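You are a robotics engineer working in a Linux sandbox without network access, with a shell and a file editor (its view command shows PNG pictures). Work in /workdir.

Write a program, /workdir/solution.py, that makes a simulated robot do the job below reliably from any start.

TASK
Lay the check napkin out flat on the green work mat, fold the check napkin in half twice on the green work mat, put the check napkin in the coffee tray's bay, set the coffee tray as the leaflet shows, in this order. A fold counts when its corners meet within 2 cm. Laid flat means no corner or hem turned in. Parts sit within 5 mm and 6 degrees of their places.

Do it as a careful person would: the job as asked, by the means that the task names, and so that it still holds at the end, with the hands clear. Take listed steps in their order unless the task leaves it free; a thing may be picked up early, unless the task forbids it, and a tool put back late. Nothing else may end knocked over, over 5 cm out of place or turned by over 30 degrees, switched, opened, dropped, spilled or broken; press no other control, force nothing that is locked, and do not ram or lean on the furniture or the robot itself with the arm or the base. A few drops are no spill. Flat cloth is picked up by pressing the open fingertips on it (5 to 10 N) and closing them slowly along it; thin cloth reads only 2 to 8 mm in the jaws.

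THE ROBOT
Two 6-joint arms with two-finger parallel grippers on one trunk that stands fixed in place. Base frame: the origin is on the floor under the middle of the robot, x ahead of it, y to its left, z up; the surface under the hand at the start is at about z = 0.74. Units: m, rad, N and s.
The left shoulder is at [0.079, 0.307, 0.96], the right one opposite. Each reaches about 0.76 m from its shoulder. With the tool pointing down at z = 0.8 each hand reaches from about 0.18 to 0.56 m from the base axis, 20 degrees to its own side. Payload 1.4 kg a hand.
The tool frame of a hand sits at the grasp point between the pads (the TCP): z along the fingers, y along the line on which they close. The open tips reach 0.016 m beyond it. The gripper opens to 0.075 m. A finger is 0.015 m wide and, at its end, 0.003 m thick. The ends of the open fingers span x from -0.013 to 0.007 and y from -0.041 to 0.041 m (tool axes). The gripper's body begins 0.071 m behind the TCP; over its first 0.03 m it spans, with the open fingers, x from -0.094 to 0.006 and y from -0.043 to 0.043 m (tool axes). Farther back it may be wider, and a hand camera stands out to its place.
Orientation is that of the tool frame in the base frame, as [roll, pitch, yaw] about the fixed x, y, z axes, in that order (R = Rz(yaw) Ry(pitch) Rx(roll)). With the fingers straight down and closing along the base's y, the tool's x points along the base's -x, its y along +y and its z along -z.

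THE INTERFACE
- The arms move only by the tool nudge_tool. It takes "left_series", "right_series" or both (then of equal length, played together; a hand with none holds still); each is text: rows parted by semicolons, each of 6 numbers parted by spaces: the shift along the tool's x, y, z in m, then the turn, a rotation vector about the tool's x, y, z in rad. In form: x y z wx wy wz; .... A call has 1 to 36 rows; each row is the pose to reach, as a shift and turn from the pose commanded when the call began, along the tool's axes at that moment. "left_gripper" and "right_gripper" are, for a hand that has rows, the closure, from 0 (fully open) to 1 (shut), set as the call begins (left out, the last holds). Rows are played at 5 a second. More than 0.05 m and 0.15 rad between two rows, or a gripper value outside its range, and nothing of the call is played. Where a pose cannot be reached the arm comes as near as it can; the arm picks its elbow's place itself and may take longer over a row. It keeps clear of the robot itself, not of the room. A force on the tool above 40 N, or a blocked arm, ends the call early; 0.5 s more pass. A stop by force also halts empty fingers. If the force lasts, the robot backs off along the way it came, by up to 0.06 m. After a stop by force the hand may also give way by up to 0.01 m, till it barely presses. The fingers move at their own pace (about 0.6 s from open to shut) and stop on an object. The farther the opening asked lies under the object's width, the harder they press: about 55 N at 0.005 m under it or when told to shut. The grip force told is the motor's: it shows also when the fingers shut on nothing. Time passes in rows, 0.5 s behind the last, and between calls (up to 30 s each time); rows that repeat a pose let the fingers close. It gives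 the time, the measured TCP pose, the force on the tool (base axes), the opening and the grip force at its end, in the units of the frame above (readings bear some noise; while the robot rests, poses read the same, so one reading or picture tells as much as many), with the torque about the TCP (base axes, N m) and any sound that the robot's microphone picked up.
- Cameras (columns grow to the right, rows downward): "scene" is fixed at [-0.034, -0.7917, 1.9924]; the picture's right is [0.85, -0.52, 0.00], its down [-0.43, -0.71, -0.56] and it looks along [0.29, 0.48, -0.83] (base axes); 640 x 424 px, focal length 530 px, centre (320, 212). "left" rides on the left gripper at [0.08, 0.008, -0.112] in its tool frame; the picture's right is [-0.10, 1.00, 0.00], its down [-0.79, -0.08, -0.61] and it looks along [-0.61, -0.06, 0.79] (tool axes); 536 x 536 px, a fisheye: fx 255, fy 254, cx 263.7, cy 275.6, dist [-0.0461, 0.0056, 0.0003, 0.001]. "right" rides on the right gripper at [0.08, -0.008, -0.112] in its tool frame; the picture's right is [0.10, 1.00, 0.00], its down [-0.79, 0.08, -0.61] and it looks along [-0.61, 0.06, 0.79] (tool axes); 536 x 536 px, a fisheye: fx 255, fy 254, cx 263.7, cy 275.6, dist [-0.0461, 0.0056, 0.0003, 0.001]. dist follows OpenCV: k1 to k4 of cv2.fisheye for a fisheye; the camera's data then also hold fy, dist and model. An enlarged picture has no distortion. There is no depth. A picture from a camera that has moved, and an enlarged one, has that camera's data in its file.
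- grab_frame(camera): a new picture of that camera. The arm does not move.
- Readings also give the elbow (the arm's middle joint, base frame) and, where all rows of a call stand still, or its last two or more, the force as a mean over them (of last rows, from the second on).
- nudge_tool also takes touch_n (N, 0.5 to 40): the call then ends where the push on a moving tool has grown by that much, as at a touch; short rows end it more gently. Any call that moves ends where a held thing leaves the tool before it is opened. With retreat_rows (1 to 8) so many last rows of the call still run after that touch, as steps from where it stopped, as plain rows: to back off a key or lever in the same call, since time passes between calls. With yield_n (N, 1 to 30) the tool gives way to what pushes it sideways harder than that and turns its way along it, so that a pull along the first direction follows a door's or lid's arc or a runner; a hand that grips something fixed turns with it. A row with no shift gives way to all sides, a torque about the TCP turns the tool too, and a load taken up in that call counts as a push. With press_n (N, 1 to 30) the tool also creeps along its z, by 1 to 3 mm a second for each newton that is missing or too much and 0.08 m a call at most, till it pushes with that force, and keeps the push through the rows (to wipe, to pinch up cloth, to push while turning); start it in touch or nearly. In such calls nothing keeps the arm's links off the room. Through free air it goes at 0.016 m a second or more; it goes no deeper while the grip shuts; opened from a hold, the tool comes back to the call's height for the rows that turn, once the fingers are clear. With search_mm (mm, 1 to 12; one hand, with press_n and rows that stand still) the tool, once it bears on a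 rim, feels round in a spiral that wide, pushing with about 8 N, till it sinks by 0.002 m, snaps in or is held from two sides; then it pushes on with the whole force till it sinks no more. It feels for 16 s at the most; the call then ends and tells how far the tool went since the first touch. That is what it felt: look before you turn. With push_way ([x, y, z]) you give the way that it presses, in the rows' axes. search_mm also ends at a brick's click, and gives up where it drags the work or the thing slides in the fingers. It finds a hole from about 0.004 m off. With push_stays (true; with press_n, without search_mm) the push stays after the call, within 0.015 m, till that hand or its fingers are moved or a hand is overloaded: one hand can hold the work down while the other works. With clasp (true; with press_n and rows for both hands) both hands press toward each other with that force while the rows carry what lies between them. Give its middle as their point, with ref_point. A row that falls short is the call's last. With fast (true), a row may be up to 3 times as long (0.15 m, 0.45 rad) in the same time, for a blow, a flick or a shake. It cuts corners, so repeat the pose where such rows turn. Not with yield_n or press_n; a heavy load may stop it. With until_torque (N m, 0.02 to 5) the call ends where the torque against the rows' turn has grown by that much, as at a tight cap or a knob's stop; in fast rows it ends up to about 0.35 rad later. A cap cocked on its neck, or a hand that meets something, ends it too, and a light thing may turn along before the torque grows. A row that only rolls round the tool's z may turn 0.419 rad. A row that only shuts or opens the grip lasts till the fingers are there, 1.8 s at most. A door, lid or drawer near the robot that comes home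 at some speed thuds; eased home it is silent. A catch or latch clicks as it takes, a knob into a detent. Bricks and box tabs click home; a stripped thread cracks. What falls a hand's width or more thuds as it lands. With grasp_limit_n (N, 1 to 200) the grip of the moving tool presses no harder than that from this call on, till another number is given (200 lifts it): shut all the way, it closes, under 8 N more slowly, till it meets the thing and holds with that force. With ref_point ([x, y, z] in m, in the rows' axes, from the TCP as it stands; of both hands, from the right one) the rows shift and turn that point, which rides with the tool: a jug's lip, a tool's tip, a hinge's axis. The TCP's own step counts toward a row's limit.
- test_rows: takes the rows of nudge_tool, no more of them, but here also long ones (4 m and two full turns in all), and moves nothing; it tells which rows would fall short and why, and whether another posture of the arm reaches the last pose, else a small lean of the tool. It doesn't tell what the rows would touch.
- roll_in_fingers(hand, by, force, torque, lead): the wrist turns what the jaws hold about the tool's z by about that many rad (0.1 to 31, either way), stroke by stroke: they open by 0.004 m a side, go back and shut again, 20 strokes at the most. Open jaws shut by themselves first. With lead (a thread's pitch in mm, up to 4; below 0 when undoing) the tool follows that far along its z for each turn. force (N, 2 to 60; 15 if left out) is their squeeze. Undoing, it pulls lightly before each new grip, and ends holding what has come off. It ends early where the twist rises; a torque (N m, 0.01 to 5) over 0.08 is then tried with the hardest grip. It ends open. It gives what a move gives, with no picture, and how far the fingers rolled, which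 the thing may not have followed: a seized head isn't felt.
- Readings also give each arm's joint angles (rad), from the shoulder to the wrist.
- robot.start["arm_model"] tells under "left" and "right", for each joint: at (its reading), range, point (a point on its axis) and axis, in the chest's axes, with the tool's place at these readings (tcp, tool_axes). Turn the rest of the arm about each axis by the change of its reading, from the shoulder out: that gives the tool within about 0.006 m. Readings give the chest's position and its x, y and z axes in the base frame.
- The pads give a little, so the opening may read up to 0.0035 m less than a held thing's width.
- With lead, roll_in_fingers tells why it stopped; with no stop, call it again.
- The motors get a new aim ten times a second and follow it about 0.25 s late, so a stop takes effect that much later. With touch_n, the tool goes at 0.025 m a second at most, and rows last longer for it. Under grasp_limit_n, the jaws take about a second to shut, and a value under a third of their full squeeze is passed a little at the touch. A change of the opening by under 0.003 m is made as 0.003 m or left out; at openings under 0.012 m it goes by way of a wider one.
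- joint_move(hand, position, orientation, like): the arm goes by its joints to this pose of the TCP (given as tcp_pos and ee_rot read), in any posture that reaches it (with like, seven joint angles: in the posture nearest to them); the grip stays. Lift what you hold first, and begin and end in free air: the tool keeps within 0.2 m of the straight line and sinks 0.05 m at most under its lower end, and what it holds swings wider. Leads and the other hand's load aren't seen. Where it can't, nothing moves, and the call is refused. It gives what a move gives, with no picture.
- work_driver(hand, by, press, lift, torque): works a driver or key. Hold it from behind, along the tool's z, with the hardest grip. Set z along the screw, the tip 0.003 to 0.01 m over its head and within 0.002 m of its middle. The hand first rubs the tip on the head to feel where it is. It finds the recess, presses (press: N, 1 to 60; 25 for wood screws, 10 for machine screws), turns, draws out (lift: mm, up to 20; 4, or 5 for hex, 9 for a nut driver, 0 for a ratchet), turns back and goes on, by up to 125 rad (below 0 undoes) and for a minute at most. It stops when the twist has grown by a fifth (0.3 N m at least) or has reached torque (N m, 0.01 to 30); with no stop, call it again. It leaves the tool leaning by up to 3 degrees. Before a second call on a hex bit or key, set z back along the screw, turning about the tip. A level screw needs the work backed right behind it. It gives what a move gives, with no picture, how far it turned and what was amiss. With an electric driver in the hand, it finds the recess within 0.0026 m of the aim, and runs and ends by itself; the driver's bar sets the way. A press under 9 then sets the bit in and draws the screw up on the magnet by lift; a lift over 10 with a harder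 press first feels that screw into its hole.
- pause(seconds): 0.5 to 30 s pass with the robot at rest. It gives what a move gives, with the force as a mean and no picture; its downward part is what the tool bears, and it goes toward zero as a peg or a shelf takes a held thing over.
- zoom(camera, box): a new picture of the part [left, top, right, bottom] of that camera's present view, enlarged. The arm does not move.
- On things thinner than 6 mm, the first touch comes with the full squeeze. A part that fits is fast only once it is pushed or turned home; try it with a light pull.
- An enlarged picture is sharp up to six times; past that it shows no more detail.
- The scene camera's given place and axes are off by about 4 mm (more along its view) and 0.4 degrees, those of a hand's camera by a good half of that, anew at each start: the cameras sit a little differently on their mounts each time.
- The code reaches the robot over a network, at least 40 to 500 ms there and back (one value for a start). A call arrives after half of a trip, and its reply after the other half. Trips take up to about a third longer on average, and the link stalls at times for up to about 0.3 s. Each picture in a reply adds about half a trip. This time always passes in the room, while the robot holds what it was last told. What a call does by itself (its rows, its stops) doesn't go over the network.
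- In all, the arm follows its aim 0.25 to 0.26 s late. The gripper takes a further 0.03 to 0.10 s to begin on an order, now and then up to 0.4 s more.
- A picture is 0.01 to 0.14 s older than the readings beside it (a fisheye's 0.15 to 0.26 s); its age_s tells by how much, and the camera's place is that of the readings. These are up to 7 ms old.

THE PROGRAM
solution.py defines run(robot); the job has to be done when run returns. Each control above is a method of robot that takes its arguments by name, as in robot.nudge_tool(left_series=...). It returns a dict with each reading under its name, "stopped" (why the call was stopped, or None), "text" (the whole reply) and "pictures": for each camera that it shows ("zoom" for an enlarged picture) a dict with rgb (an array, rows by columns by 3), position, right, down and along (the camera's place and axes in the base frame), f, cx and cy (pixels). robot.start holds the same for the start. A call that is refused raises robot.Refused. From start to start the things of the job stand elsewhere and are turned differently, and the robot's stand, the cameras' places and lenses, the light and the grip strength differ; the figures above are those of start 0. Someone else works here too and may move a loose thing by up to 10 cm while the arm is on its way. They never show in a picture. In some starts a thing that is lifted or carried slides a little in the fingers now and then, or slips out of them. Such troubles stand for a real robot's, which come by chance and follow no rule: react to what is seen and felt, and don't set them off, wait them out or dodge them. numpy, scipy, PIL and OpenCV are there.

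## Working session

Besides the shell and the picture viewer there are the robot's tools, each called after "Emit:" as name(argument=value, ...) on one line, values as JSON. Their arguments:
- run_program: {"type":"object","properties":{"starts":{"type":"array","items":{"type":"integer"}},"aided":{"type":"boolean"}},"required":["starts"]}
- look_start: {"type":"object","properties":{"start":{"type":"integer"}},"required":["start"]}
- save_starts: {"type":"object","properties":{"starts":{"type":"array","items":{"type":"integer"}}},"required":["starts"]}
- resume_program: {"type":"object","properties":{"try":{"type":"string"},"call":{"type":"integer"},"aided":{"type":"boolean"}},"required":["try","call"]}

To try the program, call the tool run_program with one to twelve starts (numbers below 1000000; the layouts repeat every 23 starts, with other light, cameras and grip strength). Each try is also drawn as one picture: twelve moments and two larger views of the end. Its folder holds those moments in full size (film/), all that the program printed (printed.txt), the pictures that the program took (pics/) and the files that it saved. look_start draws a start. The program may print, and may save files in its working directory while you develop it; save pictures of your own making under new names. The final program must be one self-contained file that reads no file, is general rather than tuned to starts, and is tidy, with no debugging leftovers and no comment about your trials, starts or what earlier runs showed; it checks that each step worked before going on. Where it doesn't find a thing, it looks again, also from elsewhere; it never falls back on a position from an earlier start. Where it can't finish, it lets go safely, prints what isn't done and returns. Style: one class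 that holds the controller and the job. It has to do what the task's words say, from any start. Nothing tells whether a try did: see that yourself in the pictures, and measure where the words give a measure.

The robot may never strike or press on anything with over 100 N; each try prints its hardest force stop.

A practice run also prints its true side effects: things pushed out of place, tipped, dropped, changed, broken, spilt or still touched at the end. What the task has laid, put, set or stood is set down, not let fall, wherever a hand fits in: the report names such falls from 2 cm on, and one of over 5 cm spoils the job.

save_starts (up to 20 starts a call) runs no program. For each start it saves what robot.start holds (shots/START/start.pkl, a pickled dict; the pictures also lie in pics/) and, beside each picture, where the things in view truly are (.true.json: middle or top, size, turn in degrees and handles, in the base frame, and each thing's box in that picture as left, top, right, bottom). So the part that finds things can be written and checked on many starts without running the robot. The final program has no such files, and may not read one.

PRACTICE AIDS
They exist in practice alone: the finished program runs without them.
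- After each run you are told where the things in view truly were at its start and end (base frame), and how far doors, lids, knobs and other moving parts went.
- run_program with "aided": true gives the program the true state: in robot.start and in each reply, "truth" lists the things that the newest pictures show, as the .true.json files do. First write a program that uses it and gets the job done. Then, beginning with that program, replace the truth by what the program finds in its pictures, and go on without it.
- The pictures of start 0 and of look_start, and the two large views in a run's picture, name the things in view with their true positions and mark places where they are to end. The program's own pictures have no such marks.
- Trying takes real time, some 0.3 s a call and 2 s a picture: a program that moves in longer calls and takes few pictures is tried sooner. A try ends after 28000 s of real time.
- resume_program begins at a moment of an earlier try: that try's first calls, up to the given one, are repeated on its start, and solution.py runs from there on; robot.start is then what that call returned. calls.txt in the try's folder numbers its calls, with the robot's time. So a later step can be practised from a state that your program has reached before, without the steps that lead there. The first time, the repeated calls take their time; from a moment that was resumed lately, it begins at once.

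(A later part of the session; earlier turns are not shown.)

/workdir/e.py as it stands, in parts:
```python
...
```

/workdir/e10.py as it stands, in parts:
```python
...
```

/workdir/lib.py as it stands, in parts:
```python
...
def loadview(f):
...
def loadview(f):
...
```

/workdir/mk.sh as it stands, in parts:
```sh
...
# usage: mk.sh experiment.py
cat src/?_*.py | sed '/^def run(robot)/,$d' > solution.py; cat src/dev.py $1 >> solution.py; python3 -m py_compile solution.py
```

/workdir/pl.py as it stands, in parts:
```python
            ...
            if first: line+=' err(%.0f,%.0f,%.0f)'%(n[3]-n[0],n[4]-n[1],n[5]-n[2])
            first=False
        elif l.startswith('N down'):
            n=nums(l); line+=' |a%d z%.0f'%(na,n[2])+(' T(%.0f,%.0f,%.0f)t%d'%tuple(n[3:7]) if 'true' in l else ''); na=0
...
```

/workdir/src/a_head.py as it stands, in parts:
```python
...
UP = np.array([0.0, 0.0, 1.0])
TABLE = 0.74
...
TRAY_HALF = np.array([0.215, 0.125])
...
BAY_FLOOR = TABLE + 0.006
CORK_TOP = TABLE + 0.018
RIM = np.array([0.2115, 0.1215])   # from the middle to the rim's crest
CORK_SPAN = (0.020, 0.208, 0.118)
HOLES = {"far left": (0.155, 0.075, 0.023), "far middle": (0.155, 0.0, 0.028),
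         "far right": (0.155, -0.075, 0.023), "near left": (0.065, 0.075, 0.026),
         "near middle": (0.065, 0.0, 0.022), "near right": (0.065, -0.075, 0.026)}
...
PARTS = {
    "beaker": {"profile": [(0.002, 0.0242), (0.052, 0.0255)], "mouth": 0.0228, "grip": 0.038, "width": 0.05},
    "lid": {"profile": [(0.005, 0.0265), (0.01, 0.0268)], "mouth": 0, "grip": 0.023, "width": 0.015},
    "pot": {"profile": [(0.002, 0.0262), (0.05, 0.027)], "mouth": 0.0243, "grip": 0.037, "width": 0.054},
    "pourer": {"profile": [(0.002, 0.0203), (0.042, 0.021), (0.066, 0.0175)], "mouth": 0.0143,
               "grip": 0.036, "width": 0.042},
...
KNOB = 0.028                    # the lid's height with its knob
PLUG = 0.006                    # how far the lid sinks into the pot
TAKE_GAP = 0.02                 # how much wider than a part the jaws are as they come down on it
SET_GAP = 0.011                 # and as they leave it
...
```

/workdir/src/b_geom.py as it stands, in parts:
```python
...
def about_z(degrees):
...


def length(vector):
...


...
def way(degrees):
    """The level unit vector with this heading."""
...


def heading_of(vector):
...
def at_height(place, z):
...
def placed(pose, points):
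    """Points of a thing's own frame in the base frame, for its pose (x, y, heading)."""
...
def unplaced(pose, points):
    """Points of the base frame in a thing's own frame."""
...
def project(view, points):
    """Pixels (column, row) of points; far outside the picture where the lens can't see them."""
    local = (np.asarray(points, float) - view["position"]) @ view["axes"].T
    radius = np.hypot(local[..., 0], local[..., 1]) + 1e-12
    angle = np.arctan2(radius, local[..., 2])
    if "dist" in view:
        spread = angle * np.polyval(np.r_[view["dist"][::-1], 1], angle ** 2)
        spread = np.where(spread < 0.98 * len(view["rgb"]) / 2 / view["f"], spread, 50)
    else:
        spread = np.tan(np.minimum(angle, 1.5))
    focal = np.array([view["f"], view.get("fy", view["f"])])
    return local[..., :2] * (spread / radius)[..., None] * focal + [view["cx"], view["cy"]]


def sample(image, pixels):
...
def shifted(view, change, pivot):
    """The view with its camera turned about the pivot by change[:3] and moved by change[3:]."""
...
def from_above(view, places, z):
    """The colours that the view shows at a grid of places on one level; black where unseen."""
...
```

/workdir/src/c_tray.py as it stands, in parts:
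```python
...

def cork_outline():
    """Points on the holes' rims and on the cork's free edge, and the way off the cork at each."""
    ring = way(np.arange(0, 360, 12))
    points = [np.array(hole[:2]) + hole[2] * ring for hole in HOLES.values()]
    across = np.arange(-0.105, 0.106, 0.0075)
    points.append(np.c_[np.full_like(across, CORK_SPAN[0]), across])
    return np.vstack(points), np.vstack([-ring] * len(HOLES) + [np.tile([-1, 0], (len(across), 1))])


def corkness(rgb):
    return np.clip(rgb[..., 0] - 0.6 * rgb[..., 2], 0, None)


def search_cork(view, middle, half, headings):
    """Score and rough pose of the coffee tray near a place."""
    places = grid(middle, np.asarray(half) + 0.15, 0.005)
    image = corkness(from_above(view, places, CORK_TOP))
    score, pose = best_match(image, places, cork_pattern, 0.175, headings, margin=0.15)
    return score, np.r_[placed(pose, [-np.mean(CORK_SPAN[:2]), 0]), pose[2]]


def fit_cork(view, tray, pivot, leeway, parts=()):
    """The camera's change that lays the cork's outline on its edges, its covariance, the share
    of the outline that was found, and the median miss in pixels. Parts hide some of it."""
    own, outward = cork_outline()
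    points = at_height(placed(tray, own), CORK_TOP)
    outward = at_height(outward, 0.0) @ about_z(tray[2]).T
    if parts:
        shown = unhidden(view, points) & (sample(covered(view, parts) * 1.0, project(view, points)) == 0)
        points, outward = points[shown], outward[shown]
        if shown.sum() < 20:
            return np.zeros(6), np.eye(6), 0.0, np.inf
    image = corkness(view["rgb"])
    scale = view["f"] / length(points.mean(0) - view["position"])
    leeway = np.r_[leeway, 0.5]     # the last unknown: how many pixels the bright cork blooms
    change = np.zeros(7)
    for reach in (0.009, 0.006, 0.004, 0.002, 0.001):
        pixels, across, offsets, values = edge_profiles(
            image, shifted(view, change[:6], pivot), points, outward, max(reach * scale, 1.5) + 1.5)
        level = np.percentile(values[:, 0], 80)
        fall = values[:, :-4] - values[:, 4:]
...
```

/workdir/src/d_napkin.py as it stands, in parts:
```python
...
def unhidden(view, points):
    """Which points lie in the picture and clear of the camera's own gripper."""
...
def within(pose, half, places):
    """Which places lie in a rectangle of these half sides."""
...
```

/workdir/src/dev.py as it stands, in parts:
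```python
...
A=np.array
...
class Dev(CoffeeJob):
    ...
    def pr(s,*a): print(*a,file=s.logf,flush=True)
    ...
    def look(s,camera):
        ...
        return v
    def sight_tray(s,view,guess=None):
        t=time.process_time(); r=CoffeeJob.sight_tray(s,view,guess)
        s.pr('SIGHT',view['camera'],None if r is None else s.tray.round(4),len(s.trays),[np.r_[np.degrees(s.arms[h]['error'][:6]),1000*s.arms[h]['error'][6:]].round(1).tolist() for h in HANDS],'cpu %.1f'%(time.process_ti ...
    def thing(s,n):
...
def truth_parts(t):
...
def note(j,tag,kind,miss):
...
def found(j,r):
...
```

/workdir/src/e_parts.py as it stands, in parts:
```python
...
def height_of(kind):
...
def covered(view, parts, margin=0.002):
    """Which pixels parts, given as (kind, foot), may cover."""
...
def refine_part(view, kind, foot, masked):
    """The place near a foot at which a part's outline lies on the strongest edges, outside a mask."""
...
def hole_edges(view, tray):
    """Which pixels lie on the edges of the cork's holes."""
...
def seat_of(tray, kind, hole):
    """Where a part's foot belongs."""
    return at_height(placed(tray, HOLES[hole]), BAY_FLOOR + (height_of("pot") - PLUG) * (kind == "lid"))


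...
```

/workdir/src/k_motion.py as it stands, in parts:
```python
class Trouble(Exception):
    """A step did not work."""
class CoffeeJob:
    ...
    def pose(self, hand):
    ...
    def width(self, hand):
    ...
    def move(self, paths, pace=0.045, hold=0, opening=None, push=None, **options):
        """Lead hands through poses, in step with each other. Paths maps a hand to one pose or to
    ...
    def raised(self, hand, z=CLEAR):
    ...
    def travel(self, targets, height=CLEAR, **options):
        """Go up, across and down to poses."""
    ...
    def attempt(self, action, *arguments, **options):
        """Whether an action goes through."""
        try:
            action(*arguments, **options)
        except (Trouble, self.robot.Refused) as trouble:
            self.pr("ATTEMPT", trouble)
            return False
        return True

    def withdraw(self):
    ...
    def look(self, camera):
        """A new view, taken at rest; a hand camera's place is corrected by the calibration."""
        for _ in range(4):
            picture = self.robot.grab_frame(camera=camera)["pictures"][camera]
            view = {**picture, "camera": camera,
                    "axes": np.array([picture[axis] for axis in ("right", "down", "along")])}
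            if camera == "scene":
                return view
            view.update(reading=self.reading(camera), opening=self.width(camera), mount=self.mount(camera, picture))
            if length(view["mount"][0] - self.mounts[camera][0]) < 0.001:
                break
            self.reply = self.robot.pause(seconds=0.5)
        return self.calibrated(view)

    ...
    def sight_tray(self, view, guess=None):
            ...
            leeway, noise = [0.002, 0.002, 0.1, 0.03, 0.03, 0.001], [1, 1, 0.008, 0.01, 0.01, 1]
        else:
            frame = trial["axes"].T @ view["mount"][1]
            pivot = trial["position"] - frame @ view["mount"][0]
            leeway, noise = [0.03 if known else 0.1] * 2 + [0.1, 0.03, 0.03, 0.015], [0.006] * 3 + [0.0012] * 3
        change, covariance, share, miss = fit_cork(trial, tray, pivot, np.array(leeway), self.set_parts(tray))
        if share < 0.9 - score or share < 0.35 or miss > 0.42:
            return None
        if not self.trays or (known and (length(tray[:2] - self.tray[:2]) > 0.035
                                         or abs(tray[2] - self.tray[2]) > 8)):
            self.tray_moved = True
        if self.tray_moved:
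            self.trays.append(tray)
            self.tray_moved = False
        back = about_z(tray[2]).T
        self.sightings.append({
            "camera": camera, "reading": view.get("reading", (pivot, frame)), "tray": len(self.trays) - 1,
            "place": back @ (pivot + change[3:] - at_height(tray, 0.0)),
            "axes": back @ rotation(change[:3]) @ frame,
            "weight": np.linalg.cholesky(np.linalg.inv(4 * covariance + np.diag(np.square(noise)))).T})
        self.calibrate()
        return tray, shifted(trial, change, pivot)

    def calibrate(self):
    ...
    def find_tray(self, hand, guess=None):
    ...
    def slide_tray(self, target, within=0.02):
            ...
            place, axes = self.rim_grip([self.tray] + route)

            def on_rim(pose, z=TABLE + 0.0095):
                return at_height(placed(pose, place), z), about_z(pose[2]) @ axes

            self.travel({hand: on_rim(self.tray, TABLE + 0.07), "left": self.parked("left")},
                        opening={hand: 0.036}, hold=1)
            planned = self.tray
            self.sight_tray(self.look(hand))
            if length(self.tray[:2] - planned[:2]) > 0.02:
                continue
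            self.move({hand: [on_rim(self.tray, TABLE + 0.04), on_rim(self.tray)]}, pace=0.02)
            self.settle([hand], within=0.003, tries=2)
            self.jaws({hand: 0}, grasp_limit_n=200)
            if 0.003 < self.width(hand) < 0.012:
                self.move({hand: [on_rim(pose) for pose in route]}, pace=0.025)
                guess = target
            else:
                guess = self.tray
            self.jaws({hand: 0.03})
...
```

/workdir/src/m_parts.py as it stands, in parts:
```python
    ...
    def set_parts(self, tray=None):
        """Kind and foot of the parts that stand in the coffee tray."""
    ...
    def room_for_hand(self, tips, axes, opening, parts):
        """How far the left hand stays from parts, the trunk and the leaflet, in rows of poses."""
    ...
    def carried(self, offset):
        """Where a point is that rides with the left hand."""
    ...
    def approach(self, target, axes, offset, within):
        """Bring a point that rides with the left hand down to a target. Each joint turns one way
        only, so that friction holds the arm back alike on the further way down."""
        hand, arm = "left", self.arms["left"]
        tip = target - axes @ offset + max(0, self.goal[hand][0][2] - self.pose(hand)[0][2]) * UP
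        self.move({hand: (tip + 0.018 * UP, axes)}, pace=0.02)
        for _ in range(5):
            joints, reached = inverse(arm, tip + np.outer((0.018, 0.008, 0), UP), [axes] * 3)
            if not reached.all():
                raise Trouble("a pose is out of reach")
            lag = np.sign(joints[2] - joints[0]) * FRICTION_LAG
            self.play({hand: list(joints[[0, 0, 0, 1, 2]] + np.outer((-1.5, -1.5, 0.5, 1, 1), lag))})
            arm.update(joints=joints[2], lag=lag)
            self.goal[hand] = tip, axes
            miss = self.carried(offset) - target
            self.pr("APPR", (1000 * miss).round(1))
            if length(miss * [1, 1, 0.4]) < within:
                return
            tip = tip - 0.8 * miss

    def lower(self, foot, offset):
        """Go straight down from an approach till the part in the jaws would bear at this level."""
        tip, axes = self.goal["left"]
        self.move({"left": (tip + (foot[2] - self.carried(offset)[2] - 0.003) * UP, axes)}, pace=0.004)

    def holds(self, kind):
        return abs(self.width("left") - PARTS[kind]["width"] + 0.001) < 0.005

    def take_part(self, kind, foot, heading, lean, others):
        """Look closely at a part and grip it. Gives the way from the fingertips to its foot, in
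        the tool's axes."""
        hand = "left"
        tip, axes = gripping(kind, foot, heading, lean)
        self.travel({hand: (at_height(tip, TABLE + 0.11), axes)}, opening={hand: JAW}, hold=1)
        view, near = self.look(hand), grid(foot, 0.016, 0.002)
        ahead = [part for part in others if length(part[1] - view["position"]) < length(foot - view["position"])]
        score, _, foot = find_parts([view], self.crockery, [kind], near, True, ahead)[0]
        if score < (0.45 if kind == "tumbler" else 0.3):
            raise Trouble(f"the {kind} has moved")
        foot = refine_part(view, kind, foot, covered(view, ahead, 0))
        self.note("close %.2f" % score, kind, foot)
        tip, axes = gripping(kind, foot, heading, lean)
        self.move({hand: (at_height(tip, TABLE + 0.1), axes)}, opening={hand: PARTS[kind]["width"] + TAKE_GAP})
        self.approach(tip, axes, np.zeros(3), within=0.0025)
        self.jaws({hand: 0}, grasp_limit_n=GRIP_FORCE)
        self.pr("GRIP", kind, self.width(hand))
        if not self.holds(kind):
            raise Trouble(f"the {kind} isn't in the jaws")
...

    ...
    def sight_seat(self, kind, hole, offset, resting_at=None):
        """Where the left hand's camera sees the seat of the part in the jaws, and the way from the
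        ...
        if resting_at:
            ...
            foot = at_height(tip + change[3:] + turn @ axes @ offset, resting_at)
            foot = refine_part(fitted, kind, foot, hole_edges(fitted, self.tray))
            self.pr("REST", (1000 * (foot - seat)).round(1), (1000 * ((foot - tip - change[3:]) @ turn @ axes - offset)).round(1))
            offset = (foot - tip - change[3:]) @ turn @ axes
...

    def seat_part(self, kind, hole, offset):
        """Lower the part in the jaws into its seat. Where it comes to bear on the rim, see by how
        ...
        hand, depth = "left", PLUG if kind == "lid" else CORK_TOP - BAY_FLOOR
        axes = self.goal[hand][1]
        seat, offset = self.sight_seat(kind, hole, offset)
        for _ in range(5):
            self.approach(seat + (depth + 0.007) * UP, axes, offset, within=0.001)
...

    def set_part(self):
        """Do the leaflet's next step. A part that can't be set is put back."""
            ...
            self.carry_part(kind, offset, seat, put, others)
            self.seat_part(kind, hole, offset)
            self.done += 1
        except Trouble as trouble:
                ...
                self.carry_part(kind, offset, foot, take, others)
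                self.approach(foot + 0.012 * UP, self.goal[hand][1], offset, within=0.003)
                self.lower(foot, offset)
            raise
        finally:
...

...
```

```bash
cd /workdir; python3 - <<'E'
p='src/a_head.py'; s=open(p).read()
s=s.replace('CORK_SPAN = (0.020, 0.208, 0.118)','CORK_SPAN = (0.020, 0.209, 0.119)')
open(p,'w').write(s)
p='src/b_geom.py'; s=open(p).read()
s=s.replace('''        spread = np.where(spread < 0.98 * len(view["rgb"]) / 2 / view["f"], spread, 50)
''','''        spread += 200 * np.maximum(spread - 0.97 * len(view["rgb"]) / 2 / view["f"], 0)
''')
open(p,'w').write(s)
p='src/c_tray.py'; s=open(p).read()
a=s.index('def cork_outline'); b=s.index('def corkness')
s=s[:a]+'''def cork_outline():
    """Points on the holes' rims and on the cork's sides, and the way off the cork at each."""
    near, far, half = CORK_SPAN
    ring, run = way(np.arange(0, 360, 12)), np.linspace(-0.85, 0.85, 18)[:, None]
    middle, halves = np.array([(near + far) / 2, 0]), np.array([(far - near) / 2, half])
    points = [np.array(hole[:2]) + hole[2] * ring for hole in HOLES.values()]
    points += [middle + halves * (way(side) + run * way(side + 90)) for side in (0, 90, 180, 270)]
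    return np.vstack(points), np.vstack([-ring] * len(HOLES) + [way(np.repeat([0, 90, 180, 270], len(run)))])


'''+s[b:]
s=s.replace('''    if parts:
        shown = unhidden(view, points) & (sample(covered(view, parts) * 1.0, project(view, points)) == 0)
        points, outward = points[shown], outward[shown]
        if shown.sum() < 20:
            return np.zeros(6), np.eye(6), 0.0, np.inf
''','''    shown = unhidden(view, points + 0.008 * outward) & (sample(covered(view, parts) * 1.0, project(view, points)) == 0)
    points, outward = points[shown], outward[shown]
    if shown.sum() < 20:
        return np.zeros(6), np.eye(6), 0.0, np.inf
''')
open(p,'w').write(s)
p='src/k_motion.py'; s=open(p).read()
s=s.replace('''        back = about_z(tray[2]).T
''','''        back = about_z(tray[2]).T
        spreads, directions = np.linalg.eigh(4 * covariance + np.diag(np.square(noise)))
''').replace('''np.linalg.cholesky(np.linalg.inv(4 * covariance + np.diag(np.square(noise)))).T})''','''(directions / np.sqrt(np.abs(spreads))).T})''')
open(p,'w').write(s)
E
cat > t57.py <<'E'
from t52 import *
rng=np.random.default_rng(0)
for pat in sys.argv[2:]:
  for f in sorted(glob.glob('runs/'+pat+'*/view*.pkl')):
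    v=loadview(f)
    if v['by'] not in sys.argv[1].split(',') or v['camera']=='scene' : continue
    k=thing(v['truth'],'coffee tray')
    if not k: continue
    tray=A([*k['centre'][:2],k['yaw']+90]); S=[t for t in truth_parts(v['truth']) if within(tray,TRAY_HALF,t[1])]
    if v['by']=='sight_seat':
        ch,_,share,miss=fit_cork(v,tray,v['hand'][0],A([0.012, 0.012, 0.03, 0.008, 0.008, 0.004]),S)
        if share<.7: print(f[5:-4],len(S),'share %.2f miss %.2f'%(share,miss),(1000*ch[3:]).round(1))
        continue
    g=tray+[.01,-.01,2]; score,t=search_cork(v,placed(g,[.114,0]),(.13,.13),g[2]+np.arange(-32,33,4))
    S2=[(k_,at_height(placed(t,unplaced(tray,p)),p[2])) for k_,p in S]
    ch,_,share,miss=fit_cork(v,t,v['hand'][0],A([.03,.03,.1,.03,.03,.015]),S2)
    print(f[5:-4],v['by'][:6],v['camera'][0],len(S),'score %.2f'%score,((t-tray)*[1000,1000,1]).round(),'share %.2f miss %.2f'%(share,miss))
E
python3 t57.py sight_seat 095; python3 t57.py f,find_tray,slide_tray 095_start44 095_start26 095_start10;  python3 t57.py survey_parts 095_start44 095_start29
```

```text
095_start26/view027 3 share 0.65 miss 0.13 [-1.   0.   1.8]
095_start26/view029 3 share 0.69 miss 0.17 [-0.9  0.2  1.8]
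095_start26/view059 7 share 0.68 miss 0.19 [-0.8  0.2 -0.8]
095_start35/view092 5 share 0.61 miss 0.23 [-1.2  0.5  0.3]
095_start35/view097 6 share 0.68 miss 0.14 [-0.7  2.  -0.3]
095_start35/view102 7 share 0.48 miss 0.17 [0.1 1.1 0.4]
095_start35/view106 7 share 0.55 miss 0.16 [0.  0.6 0.5]
095_start44/view007 slide_ r 0 score 0.30 [-0.  3. -2.] share 0.59 miss 0.19
095_start44/view008 find_t r 0 score 0.88 [ -0. -10.   2.] share 0.87 miss 0.16
095_start44/view010 slide_ r 0 score 0.46 [ -5. -10.   2.] share 0.93 miss 0.18
095_start44/view011 find_t r 0 score 0.87 [10. -0.  2.] share 0.71 miss 0.21
095_start44/view057 f l 7 score 0.56 [5. 5. 2.] share 0.86 miss 0.11
095_start44/view058 f l 7 score 0.59 [ 5. -0.  2.] share 0.85 miss 0.20
095_start44/view059 slide_ r 7 score 0.31 [ 41. -84. -10.] share 0.00 miss inf
095_start44/view060 find_t r 7 score 0.43 [-0. -5.  2.] share 0.90 miss 0.20
095_start44/view061 slide_ r 7 score 0.29 [-6. -7. -2.] share 0.82 miss 0.21
095_start44/view062 find_t r 7 score 0.46 [-0. -5.  2.] share 0.90 miss 0.25
095_start44/view063 slide_ r 7 score 0.29 [-6. -7. -2.] share 0.00 miss inf
095_start44/view064 find_t r 7 score 0.38 [-0.  3. -2.] share 0.89 miss 0.21
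095_start26/view007 slide_ r 0 score 0.36 [-5. -2. -2.] share 0.65 miss 0.22
095_start26/view008 find_t r 0 score 0.85 [  5. -10.   2.] share 0.85 miss 0.20
095_start26/view010 slide_ r 0 score 0.33 [-10. -15.   2.] share 0.81 miss 0.17
095_start26/view011 find_t r 0 score 0.82 [-3.  5. -2.] share 0.66 miss 0.15
095_start26/view061 f l 7 score 0.54 [0. 5. 2.] share 0.80 miss 0.18
095_start26/view062 f l 7 score 0.53 [ 5. -0.  2.] share 0.79 miss 0.24
095_start26/view063 slide_ r 7 score 0.32 [ 41. -89. -10.] share 0.14 miss 0.59
095_start26/view064 find_t r 7 score 0.42 [-0. -5.  2.] share 0.90 miss 0.23
095_start26/view065 slide_ r 7 score 0.27 [-84. -33.   6.] share 0.31 miss 0.25
095_start26/view066 find_t r 7 score 0.43 [-0. -5.  2.] share 0.82 miss 0.05
095_start10/view007 slide_ r 0 score 0.51 [-0. -0.  2.] share 0.93 miss 0.14
095_start10/view008 find_t r 0 score 0.87 [ -0. -10.   2.] share 0.93 miss 0.14
095_start10/view010 slide_ r 0 score 0.46 [-5. -5.  2.] share 0.98 miss 0.22
095_start10/view011 find_t r 0 score 0.79 [5. 5. 2.] share 0.83 miss 0.23
095_start10/view103 f l 7 score 0.55 [0. 5. 2.] share 0.83 miss 0.17
095_start10/view104 f l 7 score 0.56 [-8. -0. -2.] share 0.90 miss 0.17
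095_start10/view105 slide_ r 7 score 0.34 [  74. -101.   30.] share 0.20 miss 0.23
095_start10/view106 find_t r 7 score 0.45 [-0. -5.  2.] share 0.89 miss 0.22
095_start10/view107 slide_ r 7 score 0.36 [-0. -5.  2.] share 0.81 miss 0.03
095_start10/view108 find_t r 7 score 0.42 [-0. -5.  2.] share 0.89 miss 0.20
095_start10/view109 slide_ r 7 score 0.36 [-0. -5.  2.] share 0.86 miss 0.16
095_start10/view110 find_t r 7 score 0.43 [-0. -5.  2.] share 0.76 miss 0.23
095_start44/view012 survey l 0 score 0.52 [65. 15.  2.] share 0.24 miss 0.68
095_start44/view013 survey l 0 score 0.78 [5. 5. 2.] share 0.96 miss 0.20
095_start44/view017 survey l 1 score 0.53 [75.  5.  2.] share 0.30 miss 0.42
095_start44/view018 survey l 1 score 0.75 [ 5. -0.  2.] share 0.97 miss 0.18
095_start44/view019 survey l 1 score 0.85 [ 5. -0.  2.] share 0.96 miss 0.18
095_start44/view023 survey l 2 score 0.54 [-3.  5. -2.] share 0.92 miss 0.15
095_start44/view024 survey l 2 score 0.76 [ 5. -0.  2.] share 0.96 miss 0.16
095_start44/view028 survey l 3 score 0.47 [75.  5.  2.] share 0.41 miss 0.25
095_start44/view029 survey l 3 score 0.69 [ 5. -0.  2.] share 0.93 miss 0.14
095_start44/view033 survey l 4 score 0.47 [75.  5.  2.] share 0.37 miss 0.17
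095_start44/view034 survey l 4 score 0.67 [ 5. -0.  2.] share 0.90 miss 0.18
095_start44/view042 survey l 4 score 0.46 [62. -0. -2.] share 0.40 miss 0.21
095_start44/view043 survey l 4 score 0.67 [ 5. -0.  2.] share 0.90 miss 0.15
095_start44/view047 survey l 5 score 0.44 [75.  5.  2.] share 0.24 miss 0.24
095_start44/view048 survey l 5 score 0.60 [ 5. -0.  2.] share 0.92 miss 0.14
095_start44/view052 survey l 6 score 0.45 [70.  5.  2.] share 0.21 miss 0.22
095_start44/view053 survey l 6 score 0.58 [ 5. -0.  2.] share 0.91 miss 0.16
095_start29/view012 survey l 0 score 0.54 [-3. -0. -2.] share 0.89 miss 0.18
095_start29/view013 survey l 0 score 0.82 [-8. -0. -2.] share 0.97 miss 0.15
095_start29/view017 survey l 1 score 0.55 [-3.  5. -2.] share 0.84 miss 0.22
095_start29/view018 survey l 1 score 0.80 [-8. -0. -2.] share 0.95 miss 0.23
```

```bash
cd /workdir; python3 - <<'E'
p='src/c_tray.py'; s=open(p).read()
s=s.replace('''    image = corkness(from_above(view, places, CORK_TOP))
''','''    image, seen = corkness(from_above(view, places, CORK_TOP)), unhidden(view, at_height(places, CORK_TOP))
    image[~seen] = 0.4 * np.percentile(image, 98)
''')
open(p,'w').write(s)
E
python3 t57.py f,find_tray,slide_tray 095_start44 095_start26 | grep -v "find_t r 0";  python3 t57.py survey_parts 095_start44 | awk 'NR%2==1'; python3 t57.py survey 095 | cut -c1-100
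```

```text
095_start44/view007 slide_ r 0 score 0.33 [-5.  3. -2.] share 0.58 miss 0.18
095_start44/view010 slide_ r 0 score 0.63 [ -5. -10.   2.] share 0.93 miss 0.18
095_start44/view057 f l 7 score 0.56 [5. 5. 2.] share 0.86 miss 0.11
095_start44/view058 f l 7 score 0.59 [ 5. -0.  2.] share 0.85 miss 0.20
095_start44/view059 slide_ r 7 score 0.29 [-16. -85.  -6.] share 0.00 miss inf
095_start44/view060 find_t r 7 score 0.45 [-0. -5.  2.] share 0.90 miss 0.20
095_start44/view061 slide_ r 7 score 0.32 [-6. -7. -2.] share 0.82 miss 0.21
095_start44/view062 find_t r 7 score 0.45 [-0. -5.  2.] share 0.90 miss 0.25
095_start44/view063 slide_ r 7 score 0.32 [-6. -7. -2.] share 0.00 miss inf
095_start44/view064 find_t r 7 score 0.39 [-0.  3. -2.] share 0.89 miss 0.21
095_start26/view007 slide_ r 0 score 0.39 [-5. -2. -2.] share 0.65 miss 0.22
095_start26/view010 slide_ r 0 score 0.49 [-10. -15.   2.] share 0.81 miss 0.17
095_start26/view061 f l 7 score 0.54 [0. 5. 2.] share 0.80 miss 0.18
095_start26/view062 f l 7 score 0.53 [ 5. -0.  2.] share 0.79 miss 0.24
095_start26/view063 slide_ r 7 score 0.30 [ 41. -89. -10.] share 0.14 miss 0.59
095_start26/view064 find_t r 7 score 0.42 [-0. -5.  2.] share 0.90 miss 0.23
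095_start26/view065 slide_ r 7 score 0.26 [-6. -7. -2.] share 0.81 miss 0.21
095_start26/view066 find_t r 7 score 0.44 [-0. -5.  2.] share 0.82 miss 0.05
095_start44/view012 survey l 0 score 0.64 [-5. 10.  2.] share 0.95 miss 0.17
095_start44/view017 survey l 1 score 0.66 [5. 5. 2.] share 0.91 miss 0.14
095_start44/view019 survey l 1 score 0.85 [ 5. -0.  2.] share 0.96 miss 0.18
095_start44/view024 survey l 2 score 0.83 [ 5. -0.  2.] share 0.96 miss 0.16
095_start44/view029 survey l 3 score 0.76 [ 5. -0.  2.] share 0.93 miss 0.14
095_start44/view034 survey l 4 score 0.73 [ 5. -0.  2.] share 0.90 miss 0.18
095_start44/view043 survey l 4 score 0.73 [ 5. -0.  2.] share 0.90 miss 0.15
095_start44/view048 survey l 5 score 0.63 [ 5. -0.  2.] share 0.92 miss 0.14
095_start44/view053 survey l 6 score 0.61 [ 5. -0.  2.] share 0.91 miss 0.16
095_start10/view002 survey r 0 score 0.86 [ 11. -18.   6.] share 0.92 miss 0.20
095_start10/view003 survey r 0 score 0.89 [-0. -5.  2.] share 0.94 miss 0.15
095_start10/view004 survey l 0 score 0.35 [-60.  65.   2.] share 0.96 miss 0.14
095_start10/view005 survey l 0 score 0.77 [-11.  23.  -2.] share 0.98 miss 0.17
095_start10/view006 survey l 0 score 0.87 [-5. -0.  2.] share 1.00 miss 0.15
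095_start26/view002 survey r 0 score 0.76 [20. 13. -2.] share 0.83 miss 0.18
095_start26/view003 survey r 0 score 0.87 [ 5.  8. -2.] share 0.88 miss 0.15
095_start26/view004 survey l 0 score 0.60 [ 15. -45.   2.] share 0.96 miss 0.24
095_start26/view005 survey l 0 score 0.87 [ 5. -5.  2.] share 0.93 miss 0.20
095_start26/view006 survey l 0 score 0.85 [-10.  18.  -2.] share 0.98 miss 0.25
095_start29/view002 survey r 0 score 0.85 [14.  0. -6.] share 0.90 miss 0.21
095_start29/view003 survey r 0 score 0.86 [11.  3. -2.] share 0.93 miss 0.23
095_start29/view004 survey l 0 score 0.31 [ 65. -85.   2.] share 0.97 miss 0.19
095_start29/view005 survey l 0 score 0.87 [10. -5.  2.] share 0.98 miss 0.25
095_start29/view006 survey l 0 score 0.85 [-5. 10.  2.] share 1.00 miss 0.24
095_start35/view002 survey r 0 score 0.87 [-15.  -5.   2.] share 0.78 miss 0.16
095_start35/view003 survey r 0 score 0.93 [-5. -0.  2.] share 0.89 miss 0.17
095_start35/view004 survey l 0 score 0.90 [-0. -0.  2.] share 0.89 miss 0.16
095_start35/view005 survey l 0 score 0.90 [ 5. -0.  2.] share 0.94 miss 0.16
095_start35/view006 survey l 0 score 0.88 [-0. 10.  2.] share 0.99 miss 0.25
095_start44/view002 survey r 0 score 0.67 [20. 20.  2.] share 0.79 miss 0.16
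095_start44/view003 survey r 0 score 0.79 [10. -2. -2.] share 0.82 miss 0.21
095_start44/view004 survey l 0 score 0.72 [ 12. -11. -10.] share 0.92 miss 0.25
095_start44/view005 survey l 0 score 0.88 [10.  3. -2.] share 0.96 miss 0.21
095_start44/view006 survey l 0 score 0.74 [-10.  10.   2.] share 0.98 miss 0.24
```

```bash
cd /workdir; python3 - <<'E'
p='src/k_motion.py'; s=open(p).read()
a=s.index('    def sight_tray('); b=s.index('        if not self.trays or (known and')
s=s[:a]+'''    def rough_trays(self, view, guess, known):
        """Poses from which to fit the coffee tray: where it is thought to be, then where its cork
        is found. Each comes with the view to use and the share of the outline that must fit."""
        if guess is None:
            area = (0.65, -0.2), (0.2, 0.35), np.arange(-48, 49, 4)
        else:
            area = placed(guess, [np.mean(CORK_SPAN[:2]), 0]), (0.13, 0.13), guess[2] + np.arange(-32, 33, 4)
            if known:
                yield guess, view, 0.7
        trials = [view] if known else [shifted(view, np.r_[np.radians(tilt) * view["axes"][0], 0, 0, 0],
                                               view["hand"][0]) for tilt in (-8, -4, 0, 4, 8)]
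        (score, tray), trial = max(((search_cork(t, *area), t) for t in trials), key=lambda found: found[0][0])
        if score > 0.25:
            yield tray, trial, 0.35 if score > 0.65 else 0.55

    def sight_tray(self, view, guess=None):
        """Find the cork insert in a view and add that to the calibration. Tells whether it was found."""
        camera = view["camera"]
        known = camera == "scene" or any(seen["camera"] == camera for seen in self.sightings)
        for tray, trial, needed in self.rough_trays(view, self.tray if guess is None and self.trays else guess, known):
            if camera == "scene":
                pivot, frame = at_height(tray, CORK_TOP), np.eye(3)
                leeway, noise = [0.002, 0.002, 0.1, 0.03, 0.03, 0.001], [1, 1, 0.008, 0.01, 0.01, 1]
            else:
                frame = trial["axes"].T @ view["mount"][1]
                pivot = trial["position"] - frame @ view["mount"][0]
                leeway, noise = [0.03 if known else 0.1] * 2 + [0.1, 0.03, 0.03, 0.015], [0.006] * 3 + [0.0012] * 3
            change, covariance, share, miss = fit_cork(trial, tray, pivot, np.array(leeway), self.set_parts(tray))
            if share > needed and miss < 0.42:
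                break
        else:
            return False
'''+s[b:]
s=s.replace('''        return tray, shifted(trial, change, pivot)
''','''        return True
''')
s=s.replace('''            self.sight_tray(self.look(hand))
            if length(self.tray[:2] - planned[:2]) > 0.02:
                continue
''','''            if not self.sight_tray(self.look(hand)):
                self.find_tray(hand)
                self.travel({hand: on_rim(self.tray, TABLE + 0.07)})
            if length(self.tray[:2] - planned[:2]) > 0.02:
                continue
''')
open(p,'w').write(s)
p='src/dev.py'; s=open(p).read()
s=s.replace("None if r is None else s.tray.round(4)","s.tray.round(4) if r else None")
open(p,'w').write(s)
p='src/a_head.py'; s=open(p).read()
s=s.replace("PLUG = 0.006                    # how far the lid sinks into the pot\n","PLUG = 0.005                    # how far the lid sinks into the pot\nLID_SEAT = 0.043                # and how high above the pot's foot it then lies\n")
open(p,'w').write(s)
p='src/e_parts.py'; s=open(p).read()
s=s.replace('''BAY_FLOOR + (height_of("pot") - PLUG) * (kind == "lid"))''','''BAY_FLOOR + LID_SEAT * (kind == "lid"))''')
open(p,'w').write(s)

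p='src/m_parts.py'; s=open(p).read()
s=s.replace('''        for _ in range(5):
            joints, reached''','''        for _ in range(4):
            joints, reached''')
a=s.index('    def lower('); b=s.index('    def holds(')
s=s[:a]+'''    def sink(self, level, axes, offset):
        """Lower the part in the jaws from an approach to a level, pressing lightly. Where it comes
        to bear, rub it to and fro till it drops in. Gives how far above that level it stays."""
        hand, (tip, _) = "left", self.goal["left"]
        floor = tip + (level - self.carried(offset)[2]) * UP

        def height():
            return self.carried(offset)[2] - level

        for step in np.arange(tip[2] - floor[2] - 0.012, -0.005, -0.004):
            self.move({hand: (floor + step * UP, axes)}, pace=0.005)
            for radius, turn in ((0.007, 0), (0.011, 45), (0, 0)):
                self.pr("STEP %.0f %.1f" % (1000 * step, 1000 * height()), self.reply["left_contact_force"])
                if height() < max(step + 0.0032, 0.0025):
                    break
                if not radius:
                    return height()
                strokes = radius * way(heading_of(axes[:, 1]) + turn + np.array([0, 180, 90, 270]))
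                self.move({hand: [(floor + np.r_[stroke, step], axes) for stroke in (*strokes, (0, 0))]}, pace=0.005)
        return height()

'''+s[b:]
a=s.index('        self.travel({hand: (at_height(tip, TABLE + 0.11), axes)}'); b=s.index('        view, near =')
s=s[:a]+'''        self.travel({hand: (at_height(tip, foot[2] + height_of(kind) + 0.018), axes)},
                    opening={hand: PARTS[kind]["width"] + TAKE_GAP}, pace=0.035, hold=1)
'''+s[b:]
s=s.replace('''        self.move({hand: (at_height(tip, TABLE + 0.1), axes)}, opening={hand: PARTS[kind]["width"] + TAKE_GAP})
''','''        self.move({hand: (at_height(tip, self.goal[hand][0][2]), axes)})
''')
s=s.replace('''            foot = refine_part(fitted, kind, foot, hole_edges(fitted, self.tray))
''','''            if kind != "lid":       # on its pot, it shows too little outline
                foot = refine_part(fitted, kind, foot, hole_edges(fitted, self.tray))
''')
a=s.index('    def seat_part('); b=s.index('    def set_part(')
s=s[:a]+'''    def seat_part(self, kind, hole, offset, others):
        """Lower the part in the jaws into its seat. If it stays too high, it has missed the hole
        or slid in the fingers: rest it on the hole's rim, measure it there and try again."""
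        hand, depth = "left", PLUG if kind == "lid" else CORK_TOP - BAY_FLOOR
        axes = self.goal[hand][1]
        seat, offset = self.sight_seat(kind, hole, offset)
        for tries_left in (2, 1, 0):
            self.approach(seat + (depth + 0.007) * UP, axes, offset, within=0.0013)
            height = self.sink(seat[2], axes, offset)
            self.note("down", kind, self.carried(offset) - seat)
            if height < 0.003:
                return
            tip = seat - axes @ offset
            over = tip + (height + depth + 0.008) * UP
            self.move({hand: (over, axes)}, pace=0.01)
            if tries_left:
                sides = np.outer((-0.009, 0.009), axes[:, 1])
                aside = sides[self.room_for_hand(tip + sides, np.array([axes] * 2), self.width(hand), others).argmax()]
                self.approach(seat + aside + (height + depth + 0.005) * UP, axes, offset, within=0.002)
                rest = self.goal[hand][0] - (height + 0.01) * UP
                self.move({hand: (rest, axes)}, pace=0.005)
                seat, offset = self.sight_seat(kind, hole, offset, seat_of(self.tray, kind, hole)[2] + depth)
                self.move({hand: self.raised(hand, self.pose(hand)[0][2] + 0.015)})
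        raise Trouble(f"the {kind} doesn't go into its place")

'''+s[b:]
s=s.replace('self.seat_part(kind, hole, offset)\n','self.seat_part(kind, hole, offset, [part for part in others if length(part[1][:2] - seat[:2]) > 0.01])\n')
s=s.replace('''                self.approach(foot + 0.012 * UP, self.goal[hand][1], offset, within=0.003)
                self.lower(foot, offset)
''','''                axes = self.goal[hand][1]
                self.move({hand: (foot - 0.003 * UP - axes @ offset, axes)}, pace=0.01)
''')
open(p,'w').write(s)
p='pl.py'; s=open(p).read()
s=s.replace("        elif l.startswith('N down'):","        elif l.startswith('STEP'): n=nums(l); line+=' %d:%.0f'%(n[0],n[1])\n        elif l.startswith('N down'):")
s=s.replace("            first=False","            else: line+=' T(%.0f,%.0f,%.0f)'%tuple(n[3:6])\n            first=False")
open(p,'w').write(s)
E
grep -n "resting_at" src/m_parts.py; cp e_parts_exp.py e.py; cat ex.py e.py > e10.py; ./mk.sh e10.py
```

```text
153:    def sight_seat(self, kind, hole, offset, resting_at=None):
167:        if resting_at:
169:            foot = at_height(tip + change[3:] + turn @ axes @ offset, resting_at)
```

Emit:
run_program(starts=[10,26,29,35,47], aided=true)

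```text
start 10: the program ran to its end; ended at 510 s after 293 calls; force stops 0; side effects: none; picture: runs/096_start10/film.png
truly, at the start (base frame, m): check napkin middle [0.531, 0.085, 0.763], its own corners [[0.57, 0.213, 0.743], [0.539, 0.096, 0.74], [0.422, -0.01, 0.741], [0.577, 0.076, 0.751]], 20% lying open; green work mat top [0.57, 0.1, 0.74], turned 0.0 degrees; coffee tray's bay top [0.458, -0.276, 0.746], turned -84.0 degrees; coffee tray middle [0.552, -0.266, 0.75], turned -84.0 degrees; blue coffee beaker middle [0.413, 0.469, 0.771], turned -95.0 degrees; blue coffee beaker middle [0.49, 0.377, 0.771], turned -95.0 degrees; cream pourer middle [0.575, 0.37, 0.778], turned -95.0 degrees; small tumbler middle [0.582, 0.455, 0.782], turned -95.0 degrees; small tumbler middle [0.659, 0.363, 0.782], turned -95.0 degrees; yellow sugar pot middle [0.497, 0.462, 0.77], turned -95.0 degrees; sugar pot lid middle [0.405, 0.385, 0.759], turned -95.0 degrees; crockery tray middle [0.536, 0.416, 0.746], turned -95.0 degrees
truly, at the end (base frame, m): check napkin middle [0.465, -0.287, 0.764], its own corners [[0.437, -0.258, 0.747], [0.508, -0.278, 0.763], [0.393, -0.313, 0.747], [0.516, -0.287, 0.783]], 17% lying open; green work mat top [0.57, 0.1, 0.74], turned 0.0 degrees; coffee tray's bay top [0.453, -0.281, 0.746], turned -82.0 degrees; coffee tray middle [0.547, -0.267, 0.75], turned -82.0 degrees; blue coffee beaker middle [0.6, -0.184, 0.772], turned 128.0 degrees; blue coffee beaker middle [0.622, -0.333, 0.772], turned 151.0 degrees; cream pourer middle [0.611, -0.258, 0.779], turned 156.0 degrees; small tumbler middle [0.711, -0.32, 0.783], turned 156.0 degrees; small tumbler middle [0.689, -0.172, 0.783], turned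 142.0 degrees; yellow sugar pot middle [0.699, -0.244, 0.771], turned 149.0 degrees; sugar pot lid middle [0.698, -0.244, 0.803], turned 156.0 degrees; crockery tray middle [0.536, 0.416, 0.746], turned -95.0 degrees

start 26: the program ran to its end; ended at 481 s after 254 calls; force stops 0; side effects: none; picture: runs/096_start26/film.png
truly, at the start (base frame, m): check napkin middle [0.425, 0.035, 0.762], its own corners [[0.462, 0.161, 0.741], [0.439, 0.046, 0.74], [0.321, -0.051, 0.747], [0.468, 0.016, 0.775]], 21% lying open; green work mat top [0.47, 0.05, 0.74], turned 0.0 degrees; coffee tray's bay top [0.346, -0.141, 0.746], turned -94.0 degrees; coffee tray middle [0.441, -0.147, 0.75], turned -94.0 degrees; blue coffee beaker middle [0.29, 0.402, 0.771], turned -78.0 degrees; blue coffee beaker middle [0.391, 0.337, 0.771], turned -78.0 degrees; cream pourer middle [0.474, 0.356, 0.778], turned -78.0 degrees; small tumbler middle [0.456, 0.439, 0.782], turned -78.0 degrees; small tumbler middle [0.557, 0.374, 0.782], turned -78.0 degrees; yellow sugar pot middle [0.373, 0.42, 0.77], turned -78.0 degrees; sugar pot lid middle [0.308, 0.319, 0.759], turned -78.0 degrees; crockery tray middle [0.423, 0.388, 0.746], turned -78.0 degrees
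truly, at the end (base frame, m): check napkin middle [0.361, -0.16, 0.769], its own corners [[0.356, -0.129, 0.747], [0.414, -0.197, 0.766], [0.426, -0.118, 0.755], [0.387, -0.238, 0.759]], 16% lying open; green work mat top [0.47, 0.05, 0.74], turned 0.0 degrees; coffee tray's bay top [0.356, -0.143, 0.746], turned -97.0 degrees; coffee tray middle [0.45, -0.155, 0.75], turned -97.0 degrees; blue coffee beaker middle [0.506, -0.237, 0.772], turned 168.0 degrees; blue coffee beaker middle [0.525, -0.088, 0.772], turned 144.0 degrees; cream pourer middle [0.514, -0.162, 0.779], turned 102.0 degrees; small tumbler middle [0.613, -0.099, 0.783], turned 125.0 degrees; small tumbler middle [0.594, -0.248, 0.783], turned 168.0 degrees; yellow sugar pot middle [0.605, -0.175, 0.771], turned 147.0 degrees; sugar pot lid middle [0.604, -0.175, 0.803], turned 158.0 degrees; crockery tray middle [0.423, 0.388, 0.746], turned -78.0 degrees

start 29: the program ran to its end; ended at 534 s after 325 calls; force stops 0; side effects: none; picture: runs/096_start29/film.png
truly, at the start (base frame, m): check napkin middle [0.481, -0.065, 0.763], its own corners [[0.52, 0.063, 0.743], [0.489, -0.054, 0.74], [0.372, -0.16, 0.741], [0.527, -0.074, 0.751]], 20% lying open; coffee tray's bay top [0.478, -0.372, 0.746], turned -104.0 degrees; coffee tray middle [0.57, -0.395, 0.75], turned -104.0 degrees; blue coffee beaker middle [0.364, 0.262, 0.771], turned -82.0 degrees; blue coffee beaker middle [0.459, 0.189, 0.771], turned -82.0 degrees; cream pourer middle [0.543, 0.2, 0.778], turned -82.0 degrees; small tumbler middle [0.532, 0.285, 0.782], turned -82.0 degrees; small tumbler middle [0.628, 0.212, 0.782], turned -82.0 degrees; yellow sugar pot middle [0.448, 0.273,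 0.77], turned -82.0 degrees; sugar pot lid middle [0.375, 0.178, 0.759], turned -82.0 degrees; crockery tray middle [0.496, 0.237, 0.746], turned -82.0 degrees
truly, at the end (base frame, m): check napkin middle [0.491, -0.383, 0.768], its own corners [[0.465, -0.353, 0.747], [0.542, -0.369, 0.76], [0.398, -0.385, 0.747], [0.519, -0.374, 0.81]], 17% lying open; green work mat top [0.52, -0.05, 0.74], turned 0.0 degrees; coffee tray's bay top [0.474, -0.373, 0.746], turned -107.0 degrees; coffee tray middle [0.565, -0.401, 0.75], turned -107.0 degrees; blue coffee beaker middle [0.605, -0.491, 0.772], turned 139.0 degrees; blue coffee beaker middle [0.649, -0.347, 0.772], turned 124.0 degrees; cream pourer middle [0.627, -0.419, 0.779], turned 166.0 degrees; small tumbler middle [0.736, -0.374, 0.783], turned 129.0 degrees; small tumbler middle [0.691, -0.518, 0.783], turned 149.0 degrees; yellow sugar pot middle [0.713, -0.445, 0.771], turned 51.0 degrees; sugar pot lid middle [0.714, -0.445, 0.803], turned 177.0 degrees; crockery tray middle [0.496, 0.237, 0.746], turned -82.0 degrees

start 35: the program ran to its end; ended at 521 s after 308 calls; force stops 0; side effects: none; picture: runs/096_start35/film.png
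truly, at the start (base frame, m): check napkin middle [0.377, 0.035, 0.762], its own corners [[0.417, 0.16, 0.743], [0.388, 0.046, 0.74], [0.271, -0.059, 0.743], [0.425, 0.03, 0.768]], 21% lying open; green work mat top [0.42, 0.05, 0.74], turned 0.0 degrees; coffee tray's bay top [0.32, -0.197, 0.746], turned -89.0 degrees; coffee tray middle [0.415, -0.196, 0.75], turned -89.0 degrees; blue coffee beaker middle [0.261, 0.419, 0.771], turned -89.0 degrees; blue coffee beaker middle [0.347, 0.335, 0.771], turned -89.0 degrees; cream pourer middle [0.432, 0.337, 0.778], turned -89.0 degrees; small tumbler middle [0.431, 0.422, 0.782], turned -89.0 degrees; small tumbler middle [0.517, 0.338, 0.782], turned -89.0 degrees; yellow sugar pot middle [0.346, 0.42, 0.77], turned -89.0 degrees; sugar pot lid middle [0.262, 0.334, 0.759], turned -89.0 degrees; crockery tray middle [0.389, 0.379, 0.746], turned -89.0 degrees
truly, at the end (base frame, m): check napkin middle [0.345, -0.198, 0.77], its own corners [[0.318, -0.149, 0.748], [0.313, -0.237, 0.747], [0.337, -0.137, 0.747], [0.391, -0.205, 0.779]], 13% lying open; green work mat top [0.42, 0.05, 0.74], turned 0.0 degrees; coffee tray's bay top [0.331, -0.196, 0.746], turned -91.0 degrees; coffee tray middle [0.426, -0.198, 0.75], turned -91.0 degrees; blue coffee beaker middle [0.489, -0.274, 0.772], turned 97.0 degrees; blue coffee beaker middle [0.492, -0.124, 0.772], turned 117.0 degrees; cream pourer middle [0.49, -0.198, 0.779], turned 178.0 degrees; small tumbler middle [0.583, -0.126, 0.783], turned 93.0 degrees; small tumbler middle [0.578, -0.276, 0.783], turned 179.0 degrees; yellow sugar pot middle [0.582, -0.201, 0.771], turned 145.0 degrees; sugar pot lid middle [0.582, -0.2, 0.803], turned -144.0 degrees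; crockery tray middle [0.389, 0.379, 0.746], turned -89.0 degrees

start 47: the program ran to its end; ended at 414 s after 244 calls; force stops 0; side effects: none; picture: runs/096_start47/film.png
truly, at the start (base frame, m): check napkin middle [0.481, 0.035, 0.763], its own corners [[0.52, 0.163, 0.743], [0.489, 0.046, 0.74], [0.372, -0.06, 0.741], [0.527, 0.026, 0.751]], 20% lying open; coffee tray's bay top [0.424, -0.297, 0.746], turned -101.0 degrees; coffee tray middle [0.517, -0.315, 0.75], turned -101.0 degrees; blue coffee beaker middle [0.371, 0.426, 0.771], turned -97.0 degrees; blue coffee beaker middle [0.444, 0.331, 0.771], turned -97.0 degrees; cream pourer middle [0.529, 0.32, 0.778], turned -97.0 degrees; small tumbler middle [0.54, 0.404, 0.782], turned -97.0 degrees; small tumbler middle [0.613, 0.309, 0.782], turned -97.0 degrees; yellow sugar pot middle [0.456, 0.415, 0.77], turned -97.0 degrees; sugar pot lid middle [0.36, 0.342, 0.759], turned -97.0 degrees; crockery tray middle [0.492, 0.367, 0.746], turned -97.0 degrees
truly, at the end (base frame, m): check napkin middle [0.446, -0.29, 0.765], its own corners [[0.405, -0.249, 0.746], [0.546, -0.215, 0.748], [0.442, -0.349, 0.748], [0.478, -0.315, 0.802]], 20% lying open; green work mat top [0.52, 0.05, 0.74], turned 0.0 degrees; coffee tray's bay top [0.428, -0.298, 0.746], turned -101.0 degrees; coffee tray middle [0.522, -0.316, 0.75], turned -101.0 degrees; blue coffee beaker middle [0.57, -0.401, 0.772], turned 115.0 degrees; blue coffee beaker middle [0.601, -0.254, 0.772], turned 117.0 degrees; cream pourer middle [0.585, -0.328, 0.779], turned 146.0 degrees; small tumbler middle [0.659, -0.418, 0.783], turned 134.0 degrees; small tumbler middle [0.689, -0.271, 0.783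], turned 128.0 degrees; yellow sugar pot middle [0.673, -0.344, 0.771], turned 54.0 degrees; sugar pot lid middle [0.673, -0.344, 0.803], turned 133.0 degrees; crockery tray middle [0.492, 0.367, 0.746], turned -97.0 degrees
```

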